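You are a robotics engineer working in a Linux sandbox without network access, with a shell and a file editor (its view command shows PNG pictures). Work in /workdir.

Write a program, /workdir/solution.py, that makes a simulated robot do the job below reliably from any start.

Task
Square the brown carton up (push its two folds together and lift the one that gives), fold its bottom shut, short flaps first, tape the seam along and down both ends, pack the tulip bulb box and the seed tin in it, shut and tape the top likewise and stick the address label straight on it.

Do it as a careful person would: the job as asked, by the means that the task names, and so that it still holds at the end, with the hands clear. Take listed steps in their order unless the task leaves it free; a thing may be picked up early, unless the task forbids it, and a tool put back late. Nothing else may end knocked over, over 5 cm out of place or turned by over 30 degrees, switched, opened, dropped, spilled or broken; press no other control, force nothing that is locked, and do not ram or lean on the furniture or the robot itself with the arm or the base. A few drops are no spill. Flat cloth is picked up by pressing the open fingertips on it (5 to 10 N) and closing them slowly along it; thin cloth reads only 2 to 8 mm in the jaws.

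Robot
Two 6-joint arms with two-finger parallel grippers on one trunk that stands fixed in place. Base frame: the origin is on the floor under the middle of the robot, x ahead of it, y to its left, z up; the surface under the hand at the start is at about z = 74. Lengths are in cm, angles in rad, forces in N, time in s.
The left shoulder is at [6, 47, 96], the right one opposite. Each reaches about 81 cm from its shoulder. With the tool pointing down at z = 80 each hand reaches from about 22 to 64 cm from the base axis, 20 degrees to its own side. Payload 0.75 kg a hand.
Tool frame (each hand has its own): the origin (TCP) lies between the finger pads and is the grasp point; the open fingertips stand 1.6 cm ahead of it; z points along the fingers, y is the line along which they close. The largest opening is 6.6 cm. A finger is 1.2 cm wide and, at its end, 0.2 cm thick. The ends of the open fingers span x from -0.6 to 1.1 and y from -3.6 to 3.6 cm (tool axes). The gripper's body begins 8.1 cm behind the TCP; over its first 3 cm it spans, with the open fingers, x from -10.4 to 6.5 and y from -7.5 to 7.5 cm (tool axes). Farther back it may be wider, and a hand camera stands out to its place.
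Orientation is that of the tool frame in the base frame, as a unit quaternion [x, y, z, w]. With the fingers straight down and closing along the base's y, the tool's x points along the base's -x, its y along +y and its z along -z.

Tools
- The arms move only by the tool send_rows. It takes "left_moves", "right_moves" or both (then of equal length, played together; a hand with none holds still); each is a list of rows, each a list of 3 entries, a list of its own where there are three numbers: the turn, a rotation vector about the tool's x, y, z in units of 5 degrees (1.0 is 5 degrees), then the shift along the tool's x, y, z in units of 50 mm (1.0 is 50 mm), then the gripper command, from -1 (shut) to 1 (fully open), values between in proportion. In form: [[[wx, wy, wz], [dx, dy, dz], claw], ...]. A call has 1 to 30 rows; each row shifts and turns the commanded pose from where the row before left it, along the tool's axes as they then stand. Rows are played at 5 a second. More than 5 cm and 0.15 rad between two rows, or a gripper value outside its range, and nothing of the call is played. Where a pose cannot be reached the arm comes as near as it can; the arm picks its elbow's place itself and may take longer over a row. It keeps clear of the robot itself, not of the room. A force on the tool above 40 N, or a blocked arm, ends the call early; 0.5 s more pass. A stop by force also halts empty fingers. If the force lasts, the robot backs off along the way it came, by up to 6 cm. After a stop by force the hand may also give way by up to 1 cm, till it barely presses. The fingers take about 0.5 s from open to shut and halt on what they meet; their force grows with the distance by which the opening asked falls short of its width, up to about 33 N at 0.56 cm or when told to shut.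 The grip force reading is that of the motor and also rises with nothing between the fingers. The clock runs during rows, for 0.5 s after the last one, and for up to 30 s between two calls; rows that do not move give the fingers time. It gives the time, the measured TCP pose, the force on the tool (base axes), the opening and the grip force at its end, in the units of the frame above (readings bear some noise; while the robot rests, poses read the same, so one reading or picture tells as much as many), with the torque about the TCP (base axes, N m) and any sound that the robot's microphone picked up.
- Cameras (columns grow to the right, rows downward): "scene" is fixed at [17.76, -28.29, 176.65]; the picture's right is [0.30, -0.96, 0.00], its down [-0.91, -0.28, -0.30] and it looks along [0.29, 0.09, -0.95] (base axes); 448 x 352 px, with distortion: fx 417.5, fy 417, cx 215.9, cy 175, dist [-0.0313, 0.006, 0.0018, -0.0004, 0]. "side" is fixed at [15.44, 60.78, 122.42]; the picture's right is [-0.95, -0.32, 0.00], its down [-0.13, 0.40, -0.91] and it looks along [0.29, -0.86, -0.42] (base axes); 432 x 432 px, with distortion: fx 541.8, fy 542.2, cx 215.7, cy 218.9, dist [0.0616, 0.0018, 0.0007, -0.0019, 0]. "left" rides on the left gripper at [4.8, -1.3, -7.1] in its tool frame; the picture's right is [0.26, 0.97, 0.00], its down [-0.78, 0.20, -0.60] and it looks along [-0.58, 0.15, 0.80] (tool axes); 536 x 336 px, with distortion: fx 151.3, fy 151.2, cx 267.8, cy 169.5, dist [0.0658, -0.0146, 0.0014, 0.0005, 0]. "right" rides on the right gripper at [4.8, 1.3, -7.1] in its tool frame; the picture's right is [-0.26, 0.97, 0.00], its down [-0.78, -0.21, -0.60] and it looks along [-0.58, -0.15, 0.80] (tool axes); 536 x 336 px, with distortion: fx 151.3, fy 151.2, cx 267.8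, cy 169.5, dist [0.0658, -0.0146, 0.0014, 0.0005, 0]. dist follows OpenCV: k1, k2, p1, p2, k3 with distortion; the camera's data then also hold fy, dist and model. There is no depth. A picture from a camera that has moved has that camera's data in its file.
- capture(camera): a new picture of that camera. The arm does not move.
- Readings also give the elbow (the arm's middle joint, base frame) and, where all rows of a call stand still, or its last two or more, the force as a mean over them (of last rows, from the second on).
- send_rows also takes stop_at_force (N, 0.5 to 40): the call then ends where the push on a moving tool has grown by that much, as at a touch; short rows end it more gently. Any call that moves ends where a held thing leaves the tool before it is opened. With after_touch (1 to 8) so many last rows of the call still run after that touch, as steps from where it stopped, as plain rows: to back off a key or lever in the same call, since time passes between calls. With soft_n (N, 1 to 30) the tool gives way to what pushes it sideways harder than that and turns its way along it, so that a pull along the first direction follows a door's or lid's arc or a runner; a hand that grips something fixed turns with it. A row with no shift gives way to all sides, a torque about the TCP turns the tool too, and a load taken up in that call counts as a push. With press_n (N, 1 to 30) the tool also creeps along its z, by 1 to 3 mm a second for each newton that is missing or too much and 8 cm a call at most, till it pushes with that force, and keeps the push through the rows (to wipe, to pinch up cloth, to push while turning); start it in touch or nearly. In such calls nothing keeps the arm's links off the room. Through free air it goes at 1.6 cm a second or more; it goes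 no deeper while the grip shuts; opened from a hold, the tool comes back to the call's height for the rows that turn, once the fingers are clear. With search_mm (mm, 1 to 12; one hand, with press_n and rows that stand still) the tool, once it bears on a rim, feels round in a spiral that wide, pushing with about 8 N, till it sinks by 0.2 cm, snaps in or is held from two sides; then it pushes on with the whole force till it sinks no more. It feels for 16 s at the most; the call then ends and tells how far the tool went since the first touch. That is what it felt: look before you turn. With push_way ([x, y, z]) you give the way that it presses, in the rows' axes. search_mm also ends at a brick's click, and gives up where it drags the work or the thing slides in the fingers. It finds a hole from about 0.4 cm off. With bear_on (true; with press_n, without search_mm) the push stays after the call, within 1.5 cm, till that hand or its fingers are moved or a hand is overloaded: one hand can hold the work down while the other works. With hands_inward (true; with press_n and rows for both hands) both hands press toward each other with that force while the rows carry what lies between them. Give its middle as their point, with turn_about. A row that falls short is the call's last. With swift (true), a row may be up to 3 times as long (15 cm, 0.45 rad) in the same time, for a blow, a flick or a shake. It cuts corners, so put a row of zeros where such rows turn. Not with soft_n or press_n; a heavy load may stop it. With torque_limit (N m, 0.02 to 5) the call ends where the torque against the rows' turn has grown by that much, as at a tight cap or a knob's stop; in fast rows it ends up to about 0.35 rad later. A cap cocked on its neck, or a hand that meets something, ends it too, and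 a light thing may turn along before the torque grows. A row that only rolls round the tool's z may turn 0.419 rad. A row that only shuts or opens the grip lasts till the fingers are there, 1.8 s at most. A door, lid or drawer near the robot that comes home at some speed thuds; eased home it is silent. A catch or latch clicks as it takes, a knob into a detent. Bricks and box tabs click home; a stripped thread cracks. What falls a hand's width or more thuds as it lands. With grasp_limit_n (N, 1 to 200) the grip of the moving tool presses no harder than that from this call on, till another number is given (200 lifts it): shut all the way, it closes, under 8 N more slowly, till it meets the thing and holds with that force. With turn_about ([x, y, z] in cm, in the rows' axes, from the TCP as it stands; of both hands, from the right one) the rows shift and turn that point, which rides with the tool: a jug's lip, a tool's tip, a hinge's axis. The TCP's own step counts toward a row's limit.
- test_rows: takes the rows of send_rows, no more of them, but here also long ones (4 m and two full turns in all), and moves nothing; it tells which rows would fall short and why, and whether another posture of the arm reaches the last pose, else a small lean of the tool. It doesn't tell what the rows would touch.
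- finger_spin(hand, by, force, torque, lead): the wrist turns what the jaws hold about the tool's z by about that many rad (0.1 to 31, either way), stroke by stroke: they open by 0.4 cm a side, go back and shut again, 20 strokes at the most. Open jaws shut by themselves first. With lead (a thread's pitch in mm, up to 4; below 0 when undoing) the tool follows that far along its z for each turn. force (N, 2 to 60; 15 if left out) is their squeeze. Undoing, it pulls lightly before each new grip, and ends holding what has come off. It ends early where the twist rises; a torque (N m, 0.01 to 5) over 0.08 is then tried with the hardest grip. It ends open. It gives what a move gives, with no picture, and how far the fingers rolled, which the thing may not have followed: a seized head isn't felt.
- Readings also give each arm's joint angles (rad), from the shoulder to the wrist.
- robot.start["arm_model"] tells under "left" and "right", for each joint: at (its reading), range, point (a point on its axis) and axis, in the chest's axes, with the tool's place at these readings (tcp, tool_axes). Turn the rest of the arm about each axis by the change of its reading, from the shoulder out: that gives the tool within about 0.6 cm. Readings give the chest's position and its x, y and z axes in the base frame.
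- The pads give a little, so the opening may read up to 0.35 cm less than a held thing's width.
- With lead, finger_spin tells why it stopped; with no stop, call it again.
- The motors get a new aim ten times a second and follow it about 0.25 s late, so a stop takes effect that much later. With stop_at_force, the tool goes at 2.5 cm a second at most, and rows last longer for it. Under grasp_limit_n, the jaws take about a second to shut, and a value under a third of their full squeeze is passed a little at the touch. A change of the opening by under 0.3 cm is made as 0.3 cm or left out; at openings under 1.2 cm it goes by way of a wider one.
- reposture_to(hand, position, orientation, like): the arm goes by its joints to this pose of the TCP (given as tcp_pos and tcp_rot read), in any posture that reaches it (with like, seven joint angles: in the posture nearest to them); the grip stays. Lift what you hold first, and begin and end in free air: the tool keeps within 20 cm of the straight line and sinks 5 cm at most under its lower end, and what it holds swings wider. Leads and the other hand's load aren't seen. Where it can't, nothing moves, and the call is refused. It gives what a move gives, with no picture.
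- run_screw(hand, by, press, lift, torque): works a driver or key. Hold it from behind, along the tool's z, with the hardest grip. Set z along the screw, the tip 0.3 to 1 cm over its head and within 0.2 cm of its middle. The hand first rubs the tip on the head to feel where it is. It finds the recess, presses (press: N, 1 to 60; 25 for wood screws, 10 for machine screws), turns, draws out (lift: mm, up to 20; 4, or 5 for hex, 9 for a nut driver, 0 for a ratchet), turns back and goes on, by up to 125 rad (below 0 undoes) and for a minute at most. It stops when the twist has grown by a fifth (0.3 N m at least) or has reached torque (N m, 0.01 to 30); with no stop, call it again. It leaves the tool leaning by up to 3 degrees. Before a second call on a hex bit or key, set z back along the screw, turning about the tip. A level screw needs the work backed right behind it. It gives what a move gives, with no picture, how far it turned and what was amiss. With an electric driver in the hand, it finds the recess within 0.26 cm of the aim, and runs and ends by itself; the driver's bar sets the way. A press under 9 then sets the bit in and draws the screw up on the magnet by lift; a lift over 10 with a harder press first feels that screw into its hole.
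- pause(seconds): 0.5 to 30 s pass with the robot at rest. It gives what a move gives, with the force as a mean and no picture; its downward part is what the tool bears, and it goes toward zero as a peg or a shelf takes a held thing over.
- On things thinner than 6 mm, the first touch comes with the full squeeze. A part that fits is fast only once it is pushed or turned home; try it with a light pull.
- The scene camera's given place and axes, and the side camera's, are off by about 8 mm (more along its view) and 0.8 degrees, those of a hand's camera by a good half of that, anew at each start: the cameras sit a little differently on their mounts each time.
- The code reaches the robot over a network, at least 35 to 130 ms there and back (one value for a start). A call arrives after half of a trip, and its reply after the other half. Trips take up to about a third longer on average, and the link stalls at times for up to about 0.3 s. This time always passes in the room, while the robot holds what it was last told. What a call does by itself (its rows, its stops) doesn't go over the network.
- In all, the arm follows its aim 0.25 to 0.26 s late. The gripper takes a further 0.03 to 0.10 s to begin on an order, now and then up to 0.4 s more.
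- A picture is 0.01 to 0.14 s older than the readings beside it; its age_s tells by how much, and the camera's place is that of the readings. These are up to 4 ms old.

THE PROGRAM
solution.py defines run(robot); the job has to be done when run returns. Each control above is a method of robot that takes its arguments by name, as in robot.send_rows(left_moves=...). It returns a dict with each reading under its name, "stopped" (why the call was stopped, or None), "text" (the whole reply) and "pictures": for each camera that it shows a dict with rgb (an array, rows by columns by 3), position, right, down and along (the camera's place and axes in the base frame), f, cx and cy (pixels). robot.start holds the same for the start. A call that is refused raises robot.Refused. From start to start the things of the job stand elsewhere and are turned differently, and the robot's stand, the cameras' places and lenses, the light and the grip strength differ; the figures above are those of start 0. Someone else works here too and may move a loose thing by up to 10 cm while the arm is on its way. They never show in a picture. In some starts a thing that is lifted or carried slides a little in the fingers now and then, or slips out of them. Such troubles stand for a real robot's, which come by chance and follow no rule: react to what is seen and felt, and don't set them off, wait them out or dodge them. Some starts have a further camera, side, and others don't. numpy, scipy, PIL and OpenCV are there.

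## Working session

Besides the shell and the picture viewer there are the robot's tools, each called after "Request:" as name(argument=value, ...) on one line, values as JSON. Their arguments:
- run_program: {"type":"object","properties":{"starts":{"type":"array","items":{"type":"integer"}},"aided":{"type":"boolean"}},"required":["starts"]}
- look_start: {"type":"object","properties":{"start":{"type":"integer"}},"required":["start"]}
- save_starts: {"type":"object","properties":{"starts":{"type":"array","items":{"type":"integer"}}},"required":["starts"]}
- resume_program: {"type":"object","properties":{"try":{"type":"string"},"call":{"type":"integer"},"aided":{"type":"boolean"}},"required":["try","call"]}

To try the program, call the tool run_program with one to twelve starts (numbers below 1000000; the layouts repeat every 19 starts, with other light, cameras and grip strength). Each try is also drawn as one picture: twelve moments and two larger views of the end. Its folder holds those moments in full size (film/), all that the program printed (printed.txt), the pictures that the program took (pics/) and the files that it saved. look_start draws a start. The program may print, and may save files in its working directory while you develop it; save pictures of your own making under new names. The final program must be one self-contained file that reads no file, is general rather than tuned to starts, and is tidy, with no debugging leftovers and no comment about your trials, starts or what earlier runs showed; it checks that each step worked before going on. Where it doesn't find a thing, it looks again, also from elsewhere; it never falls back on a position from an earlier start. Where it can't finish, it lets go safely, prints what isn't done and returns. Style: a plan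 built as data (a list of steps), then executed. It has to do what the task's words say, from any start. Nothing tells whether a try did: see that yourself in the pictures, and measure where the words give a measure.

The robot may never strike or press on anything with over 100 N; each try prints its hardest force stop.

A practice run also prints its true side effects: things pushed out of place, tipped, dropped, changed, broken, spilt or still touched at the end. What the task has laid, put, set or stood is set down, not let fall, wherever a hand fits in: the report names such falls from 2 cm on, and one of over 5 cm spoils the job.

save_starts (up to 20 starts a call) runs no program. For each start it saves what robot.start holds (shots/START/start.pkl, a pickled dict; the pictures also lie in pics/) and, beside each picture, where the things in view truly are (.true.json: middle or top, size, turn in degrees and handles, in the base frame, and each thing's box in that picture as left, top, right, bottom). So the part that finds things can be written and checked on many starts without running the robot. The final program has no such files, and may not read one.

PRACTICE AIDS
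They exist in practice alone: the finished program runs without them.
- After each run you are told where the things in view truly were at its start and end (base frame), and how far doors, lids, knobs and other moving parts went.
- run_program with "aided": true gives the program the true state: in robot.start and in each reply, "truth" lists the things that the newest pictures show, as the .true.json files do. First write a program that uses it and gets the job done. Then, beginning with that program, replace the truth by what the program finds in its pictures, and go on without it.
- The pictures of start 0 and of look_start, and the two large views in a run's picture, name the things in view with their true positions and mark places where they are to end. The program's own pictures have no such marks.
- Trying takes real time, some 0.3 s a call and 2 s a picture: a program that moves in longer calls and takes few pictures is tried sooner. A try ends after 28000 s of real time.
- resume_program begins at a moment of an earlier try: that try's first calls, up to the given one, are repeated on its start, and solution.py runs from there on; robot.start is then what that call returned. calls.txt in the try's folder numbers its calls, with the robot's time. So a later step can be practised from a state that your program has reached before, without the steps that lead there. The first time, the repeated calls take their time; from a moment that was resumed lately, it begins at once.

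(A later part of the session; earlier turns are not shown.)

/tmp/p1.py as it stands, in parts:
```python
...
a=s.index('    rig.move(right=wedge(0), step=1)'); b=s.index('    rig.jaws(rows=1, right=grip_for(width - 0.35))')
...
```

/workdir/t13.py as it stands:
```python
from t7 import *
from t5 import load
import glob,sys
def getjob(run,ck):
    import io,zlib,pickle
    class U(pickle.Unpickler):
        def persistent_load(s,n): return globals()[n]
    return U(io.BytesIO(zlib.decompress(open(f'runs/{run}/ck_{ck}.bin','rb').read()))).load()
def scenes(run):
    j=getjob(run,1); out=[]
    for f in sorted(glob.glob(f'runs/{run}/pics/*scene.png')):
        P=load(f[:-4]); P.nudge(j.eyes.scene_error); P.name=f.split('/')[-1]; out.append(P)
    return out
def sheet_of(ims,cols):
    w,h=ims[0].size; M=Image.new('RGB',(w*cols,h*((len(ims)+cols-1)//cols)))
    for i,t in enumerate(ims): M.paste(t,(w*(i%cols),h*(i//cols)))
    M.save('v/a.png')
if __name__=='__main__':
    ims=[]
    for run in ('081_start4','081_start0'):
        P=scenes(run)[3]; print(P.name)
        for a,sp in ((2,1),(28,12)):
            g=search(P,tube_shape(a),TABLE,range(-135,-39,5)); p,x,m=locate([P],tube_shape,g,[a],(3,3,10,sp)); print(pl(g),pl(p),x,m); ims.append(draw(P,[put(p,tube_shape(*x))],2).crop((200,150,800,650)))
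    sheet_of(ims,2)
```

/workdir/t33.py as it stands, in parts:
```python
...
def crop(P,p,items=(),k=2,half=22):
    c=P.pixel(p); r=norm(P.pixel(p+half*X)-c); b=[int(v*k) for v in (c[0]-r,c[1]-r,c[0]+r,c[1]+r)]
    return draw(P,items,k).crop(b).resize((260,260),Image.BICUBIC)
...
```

```bash
cd /workdir && cat src/40_things.py src/35_fit.py src/75_label.py; cat lg.sh; cat e.py; cat mk.py
```

```text
# ---------------------------------------------------------------- the things' measures and shapes

CARD, FLAP = 0.35, 7.5
LONG, WIDE, HIGH = 10.68, 7.68, 5.15  # from the carton's middle to its walls' and long flaps' creases
FLAT = 2 * (LONG + WIDE)  # from fold to fold of the flat carton
ON_FLAPS, ON_BOTTOM = TABLE + 2 * HIGH + FLAP - 0.05, TABLE + 2 * HIGH + 0.1  # heights of the upper creases
ROLLER, ROLLER_RADIUS = vec(23.45, -3.27, 0), 1.25  # in the gun's frame, from the handle's middle
NOSE, GUN_LEVEL = 24.0, TABLE + 2.9
GUN_WEIGHT, GUN_CENTRE = 4.0, vec(13, 1.2, 0)
PAD_GRIP = 1.07  # torque (N cm) that the pads hold for each newton of squeeze
PINCH = 0.6  # how far ahead of the TCP a handle pivots
LABEL, LABEL_LEVEL = (11.4, 7.6), TABLE + 7.5

# An item's stowage: how far right of the carton's middle it goes, and the turn, tilt and lean of the hand there.
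Item = namedtuple("Item", "name length width height oblong weight stowage")
TULIPS = Item("tulip bulb box", 13.0, 5.2, 7.0, True, 1.5, (-0.3, 90, 5, 0))
TIN = Item("seed tin", 5.5, 5.5, 7.5, False, 1.0, (-5.7, 141, 1, 16))


def both_ways(half):
    return -half, half


def tube_shape(angle):
    """The lying carton, from its left fold, with its side walls raised by angle."""
    s, z = 2 * WIDE * cos(angle), 2 * WIDE * abs(sin(angle))
    ends, width = vec(0.22, 2 * LONG - 0.22), both_ways(HIGH + FLAP + 0.1)
    return [("card", np.vstack([cuboid(ends, width, (0, CARD)), cuboid(ends + s, width, z + 1.5 * CARD)]))]


def box_shape(level, shear=0, near=0, far=0, left=0, right=0, *sway):
    """The standing carton, from the middle of its upper creases, with its flaps bent in by these angles."""
    def walls(z):
        return cuboid(both_ways(LONG + CARD / 2), both_ways(WIDE + CARD / 2), z)

    def flap(out, half, reach, z, angle):
        crease = np.outer(both_ways(half), np.cross(Z, out)) + (reach + CARD / 2) * out + z * Z
        return np.vstack([crease, crease + FLAP * (cos(angle) * Z - sin(angle) * out)])

    parts = [walls((-2 * HIGH, 0))]
    if level == ON_FLAPS:
        parts.append(np.vstack([walls(-2 * HIGH), walls(TABLE - level) + (*sway, 0)]))
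    if near < 80:
        parts += [flap(-Y, LONG - 0.2, WIDE, 0, near), flap(Y, LONG - 0.2, WIDE, 0, far)]
    if left < 30:
        parts += [flap(-X, WIDE - 0.3, LONG, -0.4, left), flap(X, WIDE - 0.3, LONG, -0.4, right)]
    parts = [("card", part) for part in parts] + [("lit card", walls(CARD / 2))] * int(near >= 80)
    return [(shade, part + np.outer(part[:, 1] * sin(shear), X)) for shade, part in parts]


def item_shape(item):
    if item.oblong:
        return [("pale", cuboid(both_ways(item.length / 2), both_ways(item.width / 2), (0, item.height)))]
    return [("metal", drum(0, 0, item.height, item.width / 2))]


def label_shape():
    return [("paper", cuboid(both_ways(LABEL[0] / 2), both_ways(LABEL[1] / 2), 0))]


def feeder_shape():
    """The label, and the feeder's top on three sides of it."""
    rims = ((6.2, 8.5), (-6, 6)), ((-3, 8), (4.3, 6)), ((-3, 8), (-6, -4.3))
    return label_shape() + [("grey", cuboid(s, t, 0)) for s, t in rims]


def gun_shape(roll=0):
    """The gun, rolled about its handle: on its side plate (0), on edge (90) or on its other side (180)."""
    plate = vec((5, -1.4, -2.8), (24.1, -3.9, -2.8), (24.2, -3, -2.8), (16, 4.3, -2.8), (5, 4.3, -2.8))
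    faces = {0: [("red", drum(12.4, 2.5, 2.5, 3.8))], 90: [], 180: [("pale", plate)]}
    parts = [("red", cuboid((-6, 5.5 + cos(roll) / 2), (-1.2, 1.2), (-1.7, 1.7))), *faces[roll],
             ("card", drum(12.4, 2.5, (-2.4, 2.4), 5.5))]
    return [(shade, corners @ turn(X, -roll)) for shade, corners in parts]


class Block:
    """A level box that stands for a thing in the way."""

    def __init__(self, place, s, t, z):
        low, high = vec(s, t, z).T
        self.place, self.half = place.moved(*(low + high) / 2), (high - low) / 2

    def distance(self, points, level=False):
        return (np.abs(self.place.local(points)) - self.half)[..., :2 if level else 3].max(-1)


def item_block(item, place):
    return Block(place, both_ways(item.length / 2), both_ways(item.width / 2), (0, item.height))


def box_block(box, flaps=0):
    return Block(box, both_ways(LONG + CARD / 2), both_ways(WIDE + CARD / 2), (TABLE - box.p[2], CARD + flaps))


def feeder_blocks(label):
    return [Block(label, (-3.3, 8.6), (-6.2, 6.2), (-9, 0)), Block(label, (-5.7, 0), (-3.8, 3.8), (-3, 0))]


def gun_blocks(gun):
    return [Block(gun, s, t, (-4, 2.9)) for s, t in (((-6, 6), (-1.2, 1.2)), ((5, 18), (-3, 8)), ((18, 24.7), (-4.5, 3)))]


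ORIGIN = Place((0, 0, 0), 0)
STAND = Block(ORIGIN, (-40, STAND_FRONT), (-90, 90), (0, STAND_TOP))


# ---------------------------------------------------------------- fitting shapes to pictures
# A shape is a list of convex parts, each given by the shade that it shows and by its corners.

def cuboid(s, t, z):
    return vec(*product(*map(np.atleast_1d, (s, t, z))))


def drum(s, t, z, radius):
    return np.vstack([cuboid(s + radius * cos(angle), t + radius * sin(angle), z) for angle in range(0, 360, 15)])


def search(picture, shape, z, yaws, barred=lambda points: False):
    """The place where a top view is most like the shape."""
    cell = 0.5
    half = int(max(norm(corners[:, :2], axis=1).max() for _, corners in shape) / cell) + 5
    views = [picture.sample(picture.shades[shade], floor_grid(z + corners[:, 2].max(), cell)) for shade, corners in shape]
    grid, found = floor_grid(z, cell), []
    penalty = 9.0 * barred(grid)
    for yaw in yaws:
        likeness = -penalty
        for (_, corners), view in zip(shape, views):
            inside = np.zeros((2 * half + 1,) * 2, np.uint8)
            outline = half - (corners @ turn(Z, yaw).T)[:, 1::-1] / cell
            cv2.fillConvexPoly(inside, cv2.convexHull(outline.round().astype(np.int32)), 1)
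            ring = morph(inside, cv2.MORPH_DILATE, 4) & (inside == 0)
            likeness = likeness + cv2.filter2D(view, -1, inside / inside.sum() - ring / ring.sum())
        found.append((likeness.max(), Place(grid.reshape(-1, 3)[likeness.argmax()], yaw)))
    return max(found, key=lambda f: f[0])[1]


def rim(picture, corners):
    """Weights of the corners that give points round a part's silhouette, and the outward way at each."""
    local = (corners - picture.p) @ picture.R
    hull = cv2.convexHull((local[:, :2] / np.maximum(local[:, 2:], 0.1)).astype(np.float32), returnPoints=False)[:, 0]
    weights, sides, pick = [], [], np.eye(len(corners))
    for a, b in zip(hull, np.roll(hull, -1)):
        across = np.cross(corners[b] - corners[a], unit(corners[a] - picture.p))
        count = int(norm(across) / 0.7 + 0.6)
        weights += [pick[a] + (i + 0.5) / count * (pick[b] - pick[a]) for i in range(count)]
        sides += [corners[b] - corners[a]] * count
    points = np.reshape(weights, (-1, len(corners))) @ corners
    along = picture.pixel(points + 0.01 * np.reshape(sides, (-1, 3))) - picture.pixel(points)
    return np.reshape(weights, (-1, len(corners))), along[:, ::-1] * (1, -1) / norm(along, axis=1, keepdims=True).clip(1e-9)


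def edges(picture, model, x, steps, reach):
    """How far (cm) the pictured edges lie outside the model's, where they show, and how that changes with x."""
    parts, variants = model(x), [model(x + step) for step in np.diag(steps)]
    hulls = [cv2.convexHull(picture.pixel(corners).astype(np.float32)) for _, corners in parts]
    found = []
    for i, (shade, corners) in enumerate(parts):
        weights, outward = rim(picture, corners)
        pixels = picture.pixel(weights @ corners)
        scale = norm(picture.pixel(weights @ corners + 0.1 * picture.R[:, 0]) - pixels, axis=1).clip(1e-3) / 0.1
        line = pixels[:, None] + np.linspace(-reach, reach, 15)[:, None] * (outward * scale[:, None])[:, None]
        profile, grey = (cv2.remap(picture.shades[kind], *np.moveaxis(line.clip(-9, 2000).astype(np.float32), -1, 0),
                                   cv2.INTER_LINEAR, borderValue=np.nan) for kind in (shade, "grey"))
        inner, outer = np.nan_to_num(profile[:, :2].mean(1)), np.nan_to_num(profile[:, -2:].mean(1))
        screened = picture.covered | (picture.ground(pixels, STAND_TOP)[:, 0] < STAND_FRONT + reach + 0.5)
        hidden = np.isnan(profile).any(1) | (grey[:, -2:].mean(1) > 0) & screened & (shade != "paper")
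        offsets = reach * (2 * np.nan_to_num(profile.mean(1)) - inner - outer) / np.maximum(inner - outer, 0.1)
        slopes = np.column_stack([((picture.pixel(weights @ variant[i][1]) - pixels) * outward).sum(1) / scale
                                  for variant in variants])
        alike = [hull for j, hull in enumerate(hulls) if j != i and parts[j][0] == shade]
        free = [all(cv2.pointPolygonTest(hull, beyond, False) < 0 for hull in alike)
                for beyond in (pixels + 0.6 * outward * scale[:, None]).tolist()]
        found.append([values[free] for values in (offsets, slopes, (inner - outer > 0.9) & ~hidden, hidden)])
    return [np.concatenate(part) for part in zip(*found)]


def fit(pictures, model, start, spread, reaches=(2.4, 2.4, 1.5, 1.5, 0.9, 0.9, 0.7)):
    """The numbers x that make model(x) match the pictures, and the share of its open edges that then do."""
    spread, change = vec(*spread), np.zeros(len(start))
    for reach in reaches:
        found = [edges(picture, model, start + change * spread, 0.02 * spread, reach) for picture in pictures]
        offset, slope, shown, hidden = map(np.concatenate, zip(*found))
        slope, step = slope / 0.02, 0 * change
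        for _ in range(3):
            weight = shown / ((0.25 * reach) ** 2 + (offset - slope @ step) ** 2) / 3
            step = np.linalg.solve((slope.T * weight) @ slope + np.eye(len(step)), (slope.T * weight) @ offset - change)
        change = change + step
    matched = shown & (np.abs(offset - slope @ step) < 0.3)
    return start + change * spread, matched.sum() / max((~hidden).sum(), 0.5 * len(hidden))


def locate(pictures, shape, guess, extras=(), spread=(3, 3, 10)):
    """Fit a shape that stands level near a place; extras are further numbers that the shape takes."""
    def model(x):
        place = Place((*x[:2], guess.p[2]), x[2])
        return [(shade, place.world(corners)) for shade, corners in shape(*x[3:])]

    x, match = fit(pictures, model, vec(*guess.p[:2], guess.yaw, *extras), spread)
    return Place((*x[:2], guess.p[2]), x[2]), x[3:], match


# ---------------------------------------------------------------- the label

PINCHED = 1.8 - LABEL[0] / 2  # where the label is held, from its middle
LABEL_SIDE = 3.4  # how far beyond the seam its middle goes


def at_label(label, az, back=0, z=0, pitch=12):
    pose = label.tool(PINCHED, 0, z, az, pitch, -90)
    return shifted(pose, -back * heading(label.yaw + az))


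def to_label(job, az, pitch):
    """The way of the left hand onto the label's free end, up with it, and over the carton."""
    label, goal = job.label, job.box.moved(t=LABEL_SIDE)
    return [at_label(label, az, 3.4, 14, pitch), at_label(label, az, 3.4, 0, pitch), at_label(label, az, 0, 0, pitch),
            *[at_label(label.moved(s), az, 0, z, pitch) for s, z in ((-1.5, 1.5), (-3.2, 4), (-5, 9))],
            at_label(label.moved(-7), az, 0, 15, 15), at_label(goal, az, 0, 12, 15), at_label(goal, az, 0, 8, 15)]


def take_label(job, az, pitch):
    """Pinch the end that overhangs the feeder, peel the label off and bring it over the carton."""
    rig, path = job.rig, to_label(job, az, pitch)
    job.label_grip = az, pitch
    rig.left.grip = 0
    rig.fly(left=path)
    rig.move(left=path[1])
    rig.settle("left")
    rig.move(left=path[2], step=1)
    rig.settle("left")
    rig.jaws(rows=5, limit=200, left=-1)
    rig.move(left=path[3:-2], step=1)
    rig.move(left=path[-2:])
    rig.settle("left")
    job.trace("label")


def stick_label(job):
    """Lay the label on the far half of the top; the right fingers dab it down before the left ones let go."""
    rig, box = job.rig, job.box
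    goal = box.moved(t=LABEL_SIDE)

    def left(z, pitch=26, back=0):
        return at_label(goal, job.label_grip[0], back, z, pitch)

    def right(s, z):
        return goal.tool(s, 0, z, 180, 65)

    def dab(s):
        rig.move(right=[shifted(rig.right.target, 1.2 * Z), right(s, 1.5)], push={"right": 0 * Z})
        rig.move(right=right(s, 0.4), step=0.6)
        rig.press(right=-12 * Z)

    rig.right.grip = grip_for(4.2)
    rig.fly(right=[right(14, 14), right(4.5, 0), right(-5, 0)])
    rig.move(left=left(3, 20), step=1)
    rig.move(left=left(0.6), step=0.7)
    rig.settle("left")
    job.trace("label")
    rig.move(right=right(4.7, 3))
    rig.settle("right")
    for s in (4.7, 2.2, -0.3):
        dab(s)
    job.trace("label")
    rig.move(left=left(1.1), grip={"left": grip_for(1.2)}, hold=2)
    rig.move(left=left(1.1, back=3), step=0.5)
    job.trace("label")
    rig.move(left=[left(3, back=10), left(14, back=14)], step=2)
    for s in (-2.6, -4.9):
        dab(s)
    rig.move(right=[right(-4.9, 3), right(5, 14)], push={"right": 0 * Z})
    rig.park()
    job.trace("label")
#!/bin/bash
# lg.sh RUNDIR first [last] : log of steps first..last
awk -v a="$2" -v b="${3:-99}" '/## [0-9]+ /{match($0,/## [0-9]+/); n=substr($0,RSTART+3,RLENGTH-3)+0} n>=a&&n<=b' runs/$1*/log.txt | sed 's/brown carton//; s/  */ /g; s/; the commanded pose.*//' | awk '$0!=p{print}{p=$0}' | cut -c1-${W:-190}
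TRACE={'tube','box','gun','label','roller'}
def run(robot):
    go(robot)
# mk.py EXP [N... | RUN:CK] : build solution.py from src/*.py + dev.py + EXP; dry-run it
import sys,glob,base64,subprocess,os
s=''.join(open(f).read() for f in sorted(glob.glob('src/[0-8]*.py')))+open('dev.py').read(); a=sys.argv[2:]
if a and ':' in a[0]:
    r,c=a[0].split(':'); d=(glob.glob(f'runs/{r}') or glob.glob(f'runs/{int(r):03d}_*'))[0]
    s+=f"SAVED={base64.b64encode(open(f'{d}/ck_{c}.bin','rb').read())!r}\n"
    print(os.path.basename(d),[l for l in open(d+'/log.txt') if f'== {c} ' in l][-1:]); a=[str(int(d.split('start')[-1])%19)]
open('solution.py','w').write(s+open(sys.argv[1]).read())
if a: subprocess.run(['python3','mock2.py',*a])
```

```bash
cd /workdir && cat dev.py; for s in 32 36 59 62 64; do echo "== $s"; grep -h "Trouble\|Not done" runs/115_start$s/printed.txt | cut -c1-200; done
```

```text
# ---------------- development harness (not part of the final program)
import warnings; warnings.simplefilter("ignore")
import os,pickle,base64,zlib,time,traceback,io
np.set_printoptions(suppress=True,precision=2,linewidth=200)
_print=print
MOCK=bool(os.environ.get('MOCK')); TRACE=set(); LOG=[]
def log(*a,end='\n'): LOG.append(' '.join(map(str,a))+end); MOCK and _print(*a,end=end)
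def flush():
    if not MOCK: open('log.txt','w').write(''.join(LOG))
class Proxy:
    def __init__(s,robot,n=0): s.r=robot; s.n=n; s.start=robot.start; s.Refused=robot.Refused; s.truth={}; s.all={}; s.t=0; s.pics=0; s.note(robot.start)
    def note(s,r):
        if isinstance(r.get('truth'),list) and r['truth']: s.truth={t['name']:t for t in r['truth']}; s.all.update(s.truth)
        if 'left_tcp_pos' in r: s.last=r; s.t=r.get('t',0)
    def __getattr__(s,k):
        if k.startswith('__') or k=='r': raise AttributeError(k)
        def f(**kw):
            s.n+=1
            try: r=getattr(s.r,k)(**kw)
            except s.Refused as e: log('  REFUSED',s.n,k,kw.get('hand'),np.round(s.last[kw['hand']+'_joint angles'],2) if 'hand' in kw else '',np.round(kw.get('like',0),2),e); raise
            s.note(r); s.pics+=k=='capture'
            ex=[l[:200] for l in r.get('text','').split('\n') if l.strip() and 'stops so far' not in l and not l.startswith(('t:','left_','right_','left joints','right joints','chest ','truth','picture'))] if k!='capture' else []
            if ex and not MOCK: log('  [',s.n,ex,']') if 'heard' not in ex[0] or len(ex)>1 else log(ex[0][7:].upper(),end=' ')
            return r
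        return f
    def __getstate__(s): return {'n':s.n,'all':s.all,'last':{k:v for k,v in s.last.items() if k!='pictures'}}
Eyes.__getstate__=lambda s:{**s.__dict__,'latest':{}}
class _P(pickle.Pickler):
    def persistent_id(s,o):
        if isinstance(o,(type,type(log))) and globals().get(o.__name__) is o and o.__module__==__name__: return o.__name__
class _U(pickle.Unpickler):
    def persistent_load(s,n): return globals()[n]
def ck(job,name):
    if not MOCK: f=io.BytesIO(); _P(f).dump(job); open(f'ck_{name}.bin','wb').write(zlib.compress(f.getvalue()))
    log(f'== {name} call {job.rig.robot.n} t {job.rig.robot.t:.0f}'); flush()
def restore(robot):
    job=_U(io.BytesIO(zlib.decompress(base64.b64decode(SAVED)))).load(); old=job.rig.robot.__dict__
    if MOCK: robot.load(old['last'],old['all'],{h:a.sent for h,a in job.rig.arms.items()})
    job.rig.robot=Proxy(robot,old['n']); job.rig.robot.all={**old['all'],**job.rig.robot.all}; job.rig.robot.last=old['last']; job.rig.heard=''; job.__dict__.setdefault('holding',False); job.places.setdefault('gun',job.gun); [a.__dict__.setdefault('unsure',False) for a in job.rig.arms.values()]; return job
def show(job,*hands,tag=''):
    for h in hands:
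        a=job.rig.arms[h]; p,t=a.pose,a.target
        log(f' {tag}{h[0]} tip',tip_of(t).round(1),'err',(tip_of(p)-tip_of(t)).round(2),deg(rotvec(p.R@t.R.T)).round(1),'F',a.force.round(0),'w',a.width)
def tbox(T):
    T={k[13:]:v for k,v in T.items() if k.startswith('brown carton')}
    ax=lambda **S:unit(sum(s*vec(*T[n.replace('_',' ')]['axis']) for n,s in S.items() if n.replace('_',' ') in T))
    a=ax(left_wall=-1,right_wall=-1,back_wall=-1)
    e=ax(front_bottom_flap=-1,back_bottom_flap=1,front_top_flap=1,back_top_flap=-1)
    u=ax(left_bottom_flap=1,right_bottom_flap=-1,left_top_flap=-1,right_top_flap=1)
    c=np.mean([vec(*T[n]['centre'])+d for n,d in (('left wall',10.68*e),('right wall',-10.68*e),('back wall',-7.68*u),('',7.68*u)) if n in T],0)
    e=unit(e-a*(a@e)); return c,np.column_stack([e,a,np.cross(e,a)]),deg(np.arccos(e@u))
def describe(T):
    s=' '.join(f"{n[13:].replace(' wall','W').replace(' bottom flap','B').replace(' top flap','T')}={t['now']:.0f}" for n,t in sorted(T.items()) if "now" in t and (abs(t["now"])>2.5 or "wall" in n) and n[13:] not in ("back wall","right wall"))
    try: c,R,th=tbox(T); s+=f" c={c.round(1)} yaw={wrap(azimuth(R[:,0])+90,180)-90:.0f} ez={R[2,0]:.2f} a={R[:,1].round(2)}"
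    except Exception: pass
    return s
def state(job,*cams,tag=''):
    r=job.rig.robot; T={}
    for c in cams or ('scene',): r.truth={}; r.capture(camera=c); T.update(r.truth)
    r.truth=T; log('   ',tag,describe(T)); return T
def gun_pose(job,cam='right'):
    r=job.rig.robot
    if cam: r.capture(camera=cam)
    g=r.all['red tape gun']; P=job.rig.right.pose; h=vec(*g['handles'][0]); d=vec(*g['centre'])-h
    w=unit(np.cross(d,P.R[:,1])); u=turn(w,-deg(np.arctan2(1.8,9.35)))@unit(d); G=np.column_stack([u,np.cross(w,u),w]); return Pose(P.R.T@(h-P.p),P.R.T@G)
pl=lambda p:f"({p.p[0]:.1f},{p.p[1]:.1f},{p.yaw:.0f})"
def report(job,name,place,extras,match,picture):
    r=job.rig.robot; T=r.truth; s=f"   see {name} {pl(place) if place else ''} {np.round(extras,1) if len(extras) else ''} m={match:.2f} #{r.n}"
    try:
        if name=='held': h=gun_pose(job,None); s+=f" true {deg(np.arctan2(h.R[0,0],h.R[2,0])):.1f} {(h.R.T@h.p).round(1)} roller err {(held_pose(*extras).p+held_pose(*extras).R@ROLLER-h.p-h.R@ROLLER).round(1)}"
        elif 'carton' in name:
            s+=' | '+describe(T); w=T['brown carton']
            if name[0]=='l': s+=f" front err {(place.at(LONG)-w['centre'])[:2].round(1)} {wrap(place.yaw-w['yaw'],90):.1f}"
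            else: l=place.local(vec(*w['centre'])); s+=f" wall {l.round(1)} {wrap(place.yaw-w['yaw'],180):.1f}"
        else:
            t=T[{'label':'address label','tape gun':'red tape gun'}.get(name,name)]; c=t['handles'][0] if name=='tape gun' else t['centre']
            s+=f" err {(place.p-c)[:2].round(1)} {wrap(place.yaw-t['yaw'],90):.0f}"
    except Exception as e: pass
    log(s)
Job.report=report
def trace(job,k,*a):
    arm=job.rig.right; box=job.box; r=job.rig.robot
    if k=='step':
        if a[0]>FIRST: ck(job,str(a[0])); globals()['FIRST']=a[0]
        log('##',a[0],PLAN[a[0]].what)
        if MOCK: r.r.step=a[0]
        return
    if k=='places': log('   places',{n:pl(p) for n,p in job.places.items()},'from',pl(job.flat),'leaflet',[(pl(b.place),b.half.round()) for b in job.leaflet[:1]]); return
    if k in('misfit','floor','az','pinch'): log('  ',k,*[np.round(x,1 if k!='misfit' else 0) for x in a]); return
    if MOCK: return
    if k=='hands': show(job,*HANDS); return
    aided=bool(r.all) and k in TRACE
    if k=='roller':
        f=lambda P:box.local(P.p+P.R@arm.lever).round(1); s=''
        if aided: h=gun_pose(job); P=arm.pose; G=box.R.T@P.R@h.R; s=f"true {box.local(P.p+P.R@(h.p+h.R@ROLLER)).round(1)} lean {deg(np.arctan2(G[0,0],-G[2,0])):.0f}"
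        log('  ',f(arm.target),f(arm.pose),(box.R.T@arm.force).round(),arm.width,s,'Mz',round(-100*arm.pose.R[:,2]@r.last['right_moment']))
        if 'slide' in TRACE:
            L=job.rig.left; r.truth={}; r.capture(camera='scene'); T=r.truth; s=''
            try: c,R,th=tbox(T); s=f"box {box.local(c).round(1)} yaw {wrap(azimuth(R[:,0])-box.yaw,180):.0f} ez {R[2,0]:.2f} "+' '.join(f"{n[13]}{n.split()[-2][0].upper()}{t['now']:.0f}" for n,t in sorted(T.items()) if 'flap' in n and 'now' in t)
            except Exception: pass
            log('        L',box.local(tip_of(L.pose)).round(1),(box.R.T@L.force).round(),s)
            job.rolls=getattr(job,'rolls',0)+1
            if job.rolls==globals().get('ROLLS'): raise KeyError('enough')
        return
    if k=='item': show(job,'left')
    if not aided: return
    if k in('box','tube'): show(job,*HANDS); state(job,'scene')
    if k=='label': r.capture(camera='scene'); l=r.all['address label']; log('   label',box.local(vec(*l['centre'])).round(1),round(wrap(l['yaw']+90-box.yaw)),l['tilt'],l['foot_top_z'])
    if k=='item': r.capture(camera='left'); t=r.all[a[0].name]; log('    item',t['centre'],t['yaw'],t['tilt'],box and box.local(vec(*t['centre'])).round(1))
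    if k=='gun': r.capture(camera='right'); g=r.all['red tape gun']; log('  gun',g['handles'][0],g['yaw'],g['tilt'],g['foot_top_z']); show(job,'right')
Job.trace=trace

def go(robot,first=0,last=99,job=None):
    global print
    job=job or (restore(robot) if 'SAVED' in globals() else Job(Proxy(robot))); globals()['JOB']=job
    if MOCK: robot.job=job
    def print(*a): log(*a); MOCK or _print(*a)
    try:
        globals()['FIRST']=first
        n=carry_out(job,PLAN[:last],first)
        if n<len(PLAN[:last]): print('GAVE UP at',n)
        else: ck(job,str(n))
    except Exception as e:
        if MOCK: raise
        print('CRASH',repr(e)[:200]); log(traceback.format_exc())
    flush(); return job
DATA=[]
def _note(s,r,hands,o=Rig.note):
    if not MOCK and not r['stopped']:
        for h in hands:
            a=s.arms[h]; q=np.delete(r[h+'_joint angles'],2)*JOINT_SIGN[h]; c=inverse(h,a.sent,q)
            if c is not None: DATA.append(np.r_[FIRST,s.robot.n,h=='right',q,c,a.goal,r[h+'_ft_force'],r[h+'_moment'],a.push,a.lever,a.weight*a.centre])
    return o(s,r,hands)
Rig.note=_note
_flush=flush
def flush():
    _flush()
    if not MOCK: np.save('data.npy',np.array(DATA))
def trace_both(job,tag):
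    b=job.box; r=job.rig.robot; r.truth={}; r.capture(camera='scene'); T=r.truth; s=''
    try: c,R,th=tbox(T); s=f"box {b.local(c).round(1)} yaw {wrap(azimuth(R[:,0])-b.yaw,180):.0f} tilt {deg(b.R.T@R[:,1])[:2].round()} th {th:.0f} "+' '.join(f"{n[13]}{n.split()[-2][0].upper()}{t['now']:.0f}" for n,t in sorted(T.items()) if 'flap' in n and 'now' in t and abs(t['now'])>2)
    except Exception: pass
    log(tag,*[f"{b.local(tip_of(a.pose)).round(1)} F{(-b.R.T@a.force).round()}" for a in job.rig.arms.values()],job.rig.right.width,job.rig.right.squeeze,s)
== 32
Trouble with 'slide the flat carton to where there is room': the flat carton did not come along
Trouble with 'turn the carton over': the left hand fell short
Trouble with 'turn the carton over': the left hand fell short
== 36
Trouble with 'slide the flat carton to where there is room': the flat carton did not come along
Trouble with 'fold the bottom's far long flap': the far flap did not fold
Trouble with 'take the tape gun': stopped in row 7 (right hand): the held thing left the tool; the commanded pose is now the measured one
Trouble with 'pack the seed tin': stopped in row 7 (left hand): the held thing left the tool; the commanded pose is now the measured one
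Trouble with 'slide the carton to where both arms reach it': the standing carton is not to be seen
Trouble with 'slide the carton to where both arms reach it': the standing carton is not to be seen
== 59
Trouble with 'slide the flat carton to where there is room': the flat carton did not come along
Trouble with 'tape the top': the tape did not stick to the left end
Trouble with 'tape the top': the tape did not stick to the left end
Trouble with letting go: stopped in row 1 (right hand): the held thing left the tool; the commanded pose is now the measured one
Trouble with 'take the tape gun again': stopped in row 14 (right hand): the held thing left the tool; the commanded pose is now the measured one
Trouble with 'tape the top': the tape did not stick to the left end
== 62
Trouble with 'make room at the label feeder': the carton did not come along
Trouble with 'stick the label on': the left hand cannot reach [ 47. -14.  86.]
Trouble with letting go: the left arm cannot change its posture
Trouble with letting go: the left arm cannot change its posture
Trouble with letting go: the left arm cannot change its posture
Trouble with letting go: the left arm cannot change its posture
Trouble with letting go: the left arm cannot change its posture
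Trouble with letting go: the left arm cannot change its posture
== 64
Trouble with 'pack the seed tin': the seed tin is not to be seen
Trouble with 'pack the seed tin': the seed tin is not to be seen
Trouble with 'pack the seed tin': the seed tin is not to be seen
```

```bash
cd /workdir && W=200 ./lg.sh 115_start32 14 14 | head -40; cat t33.py t42.py t25.py
```

```text
## 14 turn the carton over
 see standing carton (30.0,-14.9,-73) [ 1.3 90. 90. 90. 90. 0.1 0.1] m=0.80 #419 | rightB=90 wall [-0. -8. -5.2] 0.7
 [ 424 ["left hand out of reach, approached as far as the arm can: row 4 (row 4: the arm would meet the robot's body; short by 2.3 cm and 0.0 rad)"] ]
 [ 425 ["left hand out of reach, approached as far as the arm can: row 1 (row 1: the arm would meet the robot's body; short by 4.2 cm and 0.017 rad)"] ]
Trouble with 'turn the carton over': the left hand fell short
## 14 turn the carton over
 see standing carton (30.0,-14.9,-73) [ 1.3 90. 90. 90. 90. 0.1 0.1] m=0.80 #434 | rightB=90 wall [-0. -8. -5.2] 0.6
 [ 439 ["left hand out of reach, approached as far as the arm can: row 4 (row 4: the arm would meet the robot's body; short by 2.1 cm and 0.0 rad)"] ]
 [ 440 ["left hand out of reach, approached as far as the arm can: row 1 (row 1: the arm would meet the robot's body; short by 4.4 cm and 0.017 rad)"] ]
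Trouble with 'turn the carton over': the left hand fell short
GAVE UP at 14
from t13 import *
import re
def pics(run):
    caps=[int(l.split()[0]) for l in open(f'runs/{run}/calls.txt') if 'capture' in l]
    fs=[f for f in sorted(glob.glob(f'runs/{run}/pics/*.png'),key=lambda f:int(f.split('/')[-1].split('_')[0])) if '/000_' not in f]
    return list(zip(caps,fs))
def call_of(run,step): return int(re.search(rf'== {step} call (\d+)',open(f'runs/{run}/log.txt').read()).group(1))
_E={}
def scene_at(run,n):
    """first scene picture at or after call n"""
    if run not in _E: _E[run]=getjob(run,1).eyes.scene_error
    f=[f for c,f in pics(run) if c>=n and 'scene' in f][0]; P=load(f[:-4]); P.nudge(_E[run]); P.covered=False; return P
def crop(P,p,items=(),k=2,half=22):
    c=P.pixel(p); r=norm(P.pixel(p+half*X)-c); b=[int(v*k) for v in (c[0]-r,c[1]-r,c[0]+r,c[1]+r)]
    return draw(P,items,k).crop(b).resize((260,260),Image.BICUBIC)
if __name__=='__main__':
  ims=[]
  for st in (15,16,17):
    for run in ('105_start41','105_start44','105_start46','105_start20'):
        j=getjob(run,st); P=scene_at(run,call_of(run,st))
        ims.append(crop(P,j.box.p,half=17))
        g=j.box.world(cuboid(np.arange(-LONG,LONG,0.5),np.arange(-WIDE,WIDE,0.5),-3))[None]
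        print(run,st,[(s,float((P.sample(P.shades[s],g)>0).sum()/4)) for s in ('metal','pale')])
  sheet_of(ims,4)
# t42.py RUN call... : crops of the scene pictures at these calls
from t33 import *
import sys,os
run=sys.argv[1]; ims=[]
c=vec(*eval(os.environ.get('C','(38,-12,88)')))
for n in sys.argv[2:]:
    ims.append(crop(scene_at(run,int(n)),c,half=float(os.environ.get('H',22))))
sheet_of(ims,min(4,len(ims)))
# t25.py RUNDIR step hand : tip, error and force per call in the box frame
import numpy as np,glob,cv2,sys,re
exec(open('src/10_geometry.py').read())
np.set_printoptions(suppress=True,precision=1,linewidth=200,formatter={'float':lambda x:f"{x:5.1f}"})
for d in sorted(glob.glob(f'runs/{sys.argv[1]}')):
    st=int(sys.argv[2]); D=np.load(d+'/data.npy'); log=open(d+'/log.txt').read().split(f'## {st} ')
    if len(log)<2: continue
    x,y,a=map(float,re.findall(r"see standing carton \((.*?)\)",log[0])[-1].split(',')); B=Place(vec(x,y,91.8 if st<14 else 84.7),a)
    D=D[(D[:,0]==st)&np.isin(D[:,2],[ 'lr'.index(c) for c in sys.argv[3]])]; print(d)
    if len(sys.argv)>4: D=eval('D['+sys.argv[4]+']')
    for r in D:
        h=HANDS[int(r[2])]; P,Q=forward(h,r[3:9]),forward(h,r[15:21])
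        print(int(r[1]),h[0],B.local(tip_of(Q)),'err',(tip_of(P)-tip_of(Q))@B.R,'push',r[27:30]@B.R,'F',-r[21:24]@B.R)
```

```bash
cd /workdir && cat src/10_geometry.py | sed -n 1,214p
```

```text
"""Pack a carton with two soft arms: square it, shut and tape it, fill it, label it.

Lengths are in cm, forces in N; angles are in degrees wherever a pose is written down.
"""
import re
from collections import namedtuple
from functools import cache, cached_property
from itertools import product

import cv2
import numpy as np
from scipy import ndimage
from scipy.optimize import least_squares
from scipy.spatial import ConvexHull
from scipy.spatial.transform import Rotation

# ---------------------------------------------------------------- geometry

X, Y, Z = np.eye(3)
rad, deg, norm = np.radians, np.degrees, np.linalg.norm
HANDS = ("left", "right")
TABLE = 74.0
STAND_FRONT, STAND_TOP = 17.8, 84.2  # of the robot's own stand, with the gap that the robot keeps from it
FINGERTIP = 1.6  # how far the fingertips stand ahead of the TCP

Pose = namedtuple("Pose", "p R")


class Trouble(Exception):
    """A step did not work."""


class Stopped(Trouble):
    """The robot ended a move early."""


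def expect(condition, complaint):
    if not condition:
        raise Trouble(complaint)


def vec(*values):
    return np.array(values, float)


def unit(v):
    return np.asarray(v, float) / norm(v)


def skew(v):
    return np.cross(np.eye(3), v)


def rot(rotvec):
    return cv2.Rodrigues(np.asarray(rotvec, float))[0]


def rotvec(R):
    return Rotation.from_matrix(R).as_rotvec()


def turn(axis, degrees):
    return rot(rad(degrees) * axis)


def sin(degrees):
    return np.sin(rad(degrees))


def cos(degrees):
    return np.cos(rad(degrees))


def heading(azimuth):
    return vec(cos(azimuth), sin(azimuth), 0)


def azimuth(v):
    return deg(np.arctan2(v[1], v[0]))


def wrap(angle, period=360.0):
    return (angle + period / 2) % period - period / 2


def aim(az, pitch, roll=0.0):
    """Tool pointing along az, pitch below level; at roll 0 the jaws close level, bulky side up."""
    return turn(Z, az) @ turn(Y, 90 + pitch) @ turn(Z, roll)


def frame(z, x):
    z = unit(z)
    x = unit(x - z * (x @ z))
    return np.column_stack([x, np.cross(z, x), z])


def tip(p, R):
    """The TCP pose that puts the middle of the fingertips at p."""
    return Pose(p - FINGERTIP * R[:, 2], R)


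def tip_of(pose):
    return pose.p + FINGERTIP * pose.R[:, 2]


def shifted(pose, by):
    return Pose(pose.p + by, pose.R)


def between(a, b, s):
    return Pose(a.p + s * (b.p - a.p), a.R @ rot(s * rotvec(a.R.T @ b.R)))


def gap(a, b):
    """Distance (cm) and angle (rad) between two poses."""
    return norm(b.p - a.p), norm(rotvec(a.R.T @ b.R))


class Place:
    """A level frame: s runs along its yaw, t to the left of that, z up."""

    def __init__(self, p, yaw):
        self.p, self.yaw, self.R = vec(*p), yaw, turn(Z, yaw)

    def way(self, s=0, t=0, z=0):
        return self.R @ vec(s, t, z)

    def at(self, s=0, t=0, z=0):
        return self.p + self.way(s, t, z)

    def moved(self, s=0, t=0, z=0, yaw=0):
        return Place(self.at(s, t, z), self.yaw + yaw)

    def toward(self, other, share):
        return Place(self.p + share * (other.p - self.p), self.yaw + share * wrap(other.yaw - self.yaw))

    def local(self, points):
        return (points - self.p) @ self.R

    def world(self, points):
        return points @ self.R.T + self.p

    def pose(self, pose):
        return Pose(self.world(pose.p), self.R @ pose.R)

    def tool(self, s, t, z, az, pitch, roll=0):
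        """The TCP pose with the fingertips at a point of this frame, aimed in this frame."""
        return tip(self.at(s, t, z), aim(self.yaw + az, pitch, roll))


# ---------------------------------------------------------------- kinematics

SHOULDER = {"left": vec(6, 47, 96), "right": vec(6, -47, 96)}
JOINT_SIGN = {"left": vec(-1, 1, 1, -1, 1, -1), "right": np.ones(6)}
JOINT_LOW = vec(-3.054, -1.815, 0.35, -3.054, -1.832, -3.054)
JOINT_HIGH = vec(3.054, 1.221, 3.106, 3.054, 2.199, 3.054)
UPPER_ARM, FOREARM, HAND = vec(5.955, 0, 30), 30.0, 20.0
STIFFNESS = vec(80, 320, 320, 60, 200, 11)  # N m / rad
FRICTION = rad(vec(0.1, 0.75, 0.55, 0.2, 0.25, 0.2))  # how far a joint rests short of its aim
SAG = rad(vec(0, 0.9, 0.5, 0, 0, 0))


def chain(hand, q):
    """The tool's pose and each joint's point and axis."""
    p, R, joints = SHOULDER[hand], np.eye(3), []
    links = (0 * X, UPPER_ARM, FOREARM * X, 0 * X, 0 * X, HAND * X)
    for axis, angle, link in zip((Z, Y, Y, X, Y, X), q - vec(0, 0, np.pi / 2, 0, 0, 0), links):
        joints.append((p, R @ axis))
        R = R @ rot(angle * axis)
        p = p + R @ link
    return Pose(p, R @ turn(Y, 90)), joints


def forward(hand, q):
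    return chain(hand, q)[0]


def jacobian(hand, q):
    pose, joints = chain(hand, q)
    return np.column_stack([np.r_[skew(axis) @ (pose.p - p), axis] for p, axis in joints])


def postures(hand, pose):
    """Both sets of joint angles that give this pose, or nearly; none if it is well out of reach."""
    w = pose.p - HAND * pose.R[:, 2] - SHOULDER[hand]
    upper, bend, d = norm(UPPER_ARM), np.arctan2(UPPER_ARM[0], UPPER_ARM[2]), norm(w)
    if not 8 < d < upper + FOREARM + 1.5:
        return []
    d = min(d, upper + FOREARM - 1e-6)
    q0 = np.arctan2(w[1], w[0])
    q1 = np.arctan2(norm(w[:2]), w[2]) - np.arccos((upper**2 + d**2 - FOREARM**2) / (2 * upper * d)) - bend
    q2 = np.pi + bend - np.arccos((upper**2 + FOREARM**2 - d**2) / (2 * upper * FOREARM))
    M = (rot(q0 * Z) @ rot((q1 + q2 - np.pi / 2) * Y)).T @ pose.R @ turn(Y, -90)
    q3, q4, q5 = np.arctan2(M[1, 0], -M[2, 0]), np.arccos(np.clip(M[0, 0], -1, 1)), np.arctan2(M[0, 1], M[0, 2])
    flip = wrap(vec(q3, q5) + np.pi, 2 * np.pi)
    return [vec(q0, q1, q2, q3, q4, q5), vec(q0, q1, q2, flip[0], -q4, flip[1])]


def inverse(hand, pose, near):
    """The joint angles for this pose that follow on from near, or None."""
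    found = [near + wrap(q - near, 2 * np.pi) for q in postures(hand, pose)]
    return min(found, key=lambda q: np.abs(q - near).sum(), default=None)


def raised(hand, q, height=106):
    """The posture with the shoulder lifted till the hand is high above all things."""
    pose = forward(hand, q)
    lift = (height - tip_of(pose)[2]) / norm((pose.p - SHOULDER[hand])[:2])
    return q - vec(0, np.clip(lift, 0, min(0.7, q[1] - JOINT_LOW[1] - 0.1)), 0, 0, 0, 0)


def room(q):
    """How far (rad) the nearest joint limit is, or the straight wrist, where the arm loses an axis."""
    return -9.0 if q is None else min((q - JOINT_LOW).min(), (JOINT_HIGH - q).min(), abs(q[4]) - 0.1)
```

```bash
cd /workdir && python3 -c "
from PIL import Image
ims=[Image.open(f'runs/115_start{s}/film.png').crop((0,600,1280,1000)) for s in (32,36,59)]
W=Image.new('RGB',(1280,1200))
for i,m in enumerate(ims): W.paste(m,(0,400*i))
W.save('v/a.png')"; cat t43.py; python3 t43.py 2>&1 | tail -30
```

```text
import numpy as np,glob,cv2,sys,re
exec(open('src/10_geometry.py').read())
np.set_printoptions(suppress=True,precision=1,linewidth=200)
for d in sorted(glob.glob('runs/1*')):
    try: log=open(d+'/log.txt').read(); D=np.load(d+'/data.npy')
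    except Exception: continue
    last=-9
    for n,h in re.findall(r"\[ (\d+) \[.(left|right) hand out of reach[^\n]*robot's body",log):
        n=int(n)
        r=D[(D[:,1]==n)&(D[:,2]==(h=='right'))]
        if len(r) and n>last+1:
            r=r[0]; P=forward(h,r[3:9]); print(d[5:],n,'step',int(r[0]),h,'tcp',P.p,'z',(10*P.R[:,2]),'x',10*P.R[:,0],'wrist',P.p-HAND*P.R[:,2],'q',r[3:9].round(2))
        last=n
107_start20 581 step 14 left tcp [27.8  6.2 90.7] z [ 6.6 -6.8 -3. ] x [ 1.  -3.2  9.4] wrist [14.5 19.9 96.8] q [-1.3  0.3  2.4 -0.6 -0.8 -2.7]
107_start40 398 step 14 left tcp [26.9  0.2 84.7] z [ 3.6 -8.9 -2.9] x [-1.9 -3.7  9.1] wrist [19.7 17.9 90.5] q [-1.1  0.6  2.2  0.1 -0.9 -2.8]
107_start40 401 step 14 left tcp [27.1  0.2 85.1] z [ 3.6 -8.9 -2.8] x [-1.9 -3.7  9.1] wrist [19.8 18.  90.8] q [-1.1  0.6  2.2  0.1 -0.9 -2.8]
107_start49 761 step 24 left tcp [28.4  1.8 81. ] z [ 3.7 -7.7 -5.3] x [ 0.5  5.8 -8.1] wrist [21.  17.1 91.6] q [-1.1  0.5  2.2  0.  -0.6  0.3]
111_start32 197 step 7 right tcp [ 24.5 -40.7  97.4] z [ 5.9  6.7 -4.5] x [ 6.8 -7.1 -1.6] wrist [ 12.7 -54.1 106.5] q [-0.8 -0.7  2.9 -2.  -1.4 -0.4]
111_start45 370 step 14 left tcp [26.5 -0.8 85.4] z [ 4.5 -8.6 -2.5] x [-1.7 -3.6  9.2] wrist [17.5 16.3 90.4] q [-1.2  0.6  2.2 -0.1 -0.9 -2.8]
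115_start32 204 step 7 right tcp [ 26.4 -38.8  91.7] z [ 6.1  6.7 -4.2] x [ 6.8 -7.2 -1.5] wrist [ 14.2 -52.2 100.2] q [-0.6 -0.4  3.  -1.7 -1.1 -0.8]
115_start32 424 step 14 left tcp [24.7 -1.1 90.3] z [ 1.7 -9.5 -2.5] x [ 2.9 -1.9  9.4] wrist [21.2 18.  95.2] q [-1.1  0.4  2.2  0.4 -0.8  2.7]
115_start32 439 step 14 left tcp [24.6 -1.  90.4] z [ 1.8 -9.5 -2.5] x [ 3.  -1.9  9.4] wrist [21.1 18.1 95.3] q [-1.1  0.4  2.2  0.4 -0.8  2.7]
115_start36 555 step 17 left tcp [29.4  1.  81.8] z [ 5.  -7.1 -5.1] x [-0.8  5.4 -8.4] wrist [19.5 15.1 91.9] q [-1.2  0.6  2.1 -0.3 -0.6  0.4]
115_start59 457 step 17 left tcp [27.3  0.9 81.4] z [ 3.1 -7.7 -5.6] x [ 1.5  6.2 -7.7] wrist [21.  16.3 92.5] q [-1.1  0.5  2.1  0.1 -0.5  0.3]
115_start63 387 step 14 left tcp [29.1  0.7 84.7] z [ 5.9 -7.6 -2.8] x [-1.1 -4.2  9. ] wrist [17.3 15.8 90.3] q [-1.2  0.6  2.2 -0.4 -0.9 -2.6]
```

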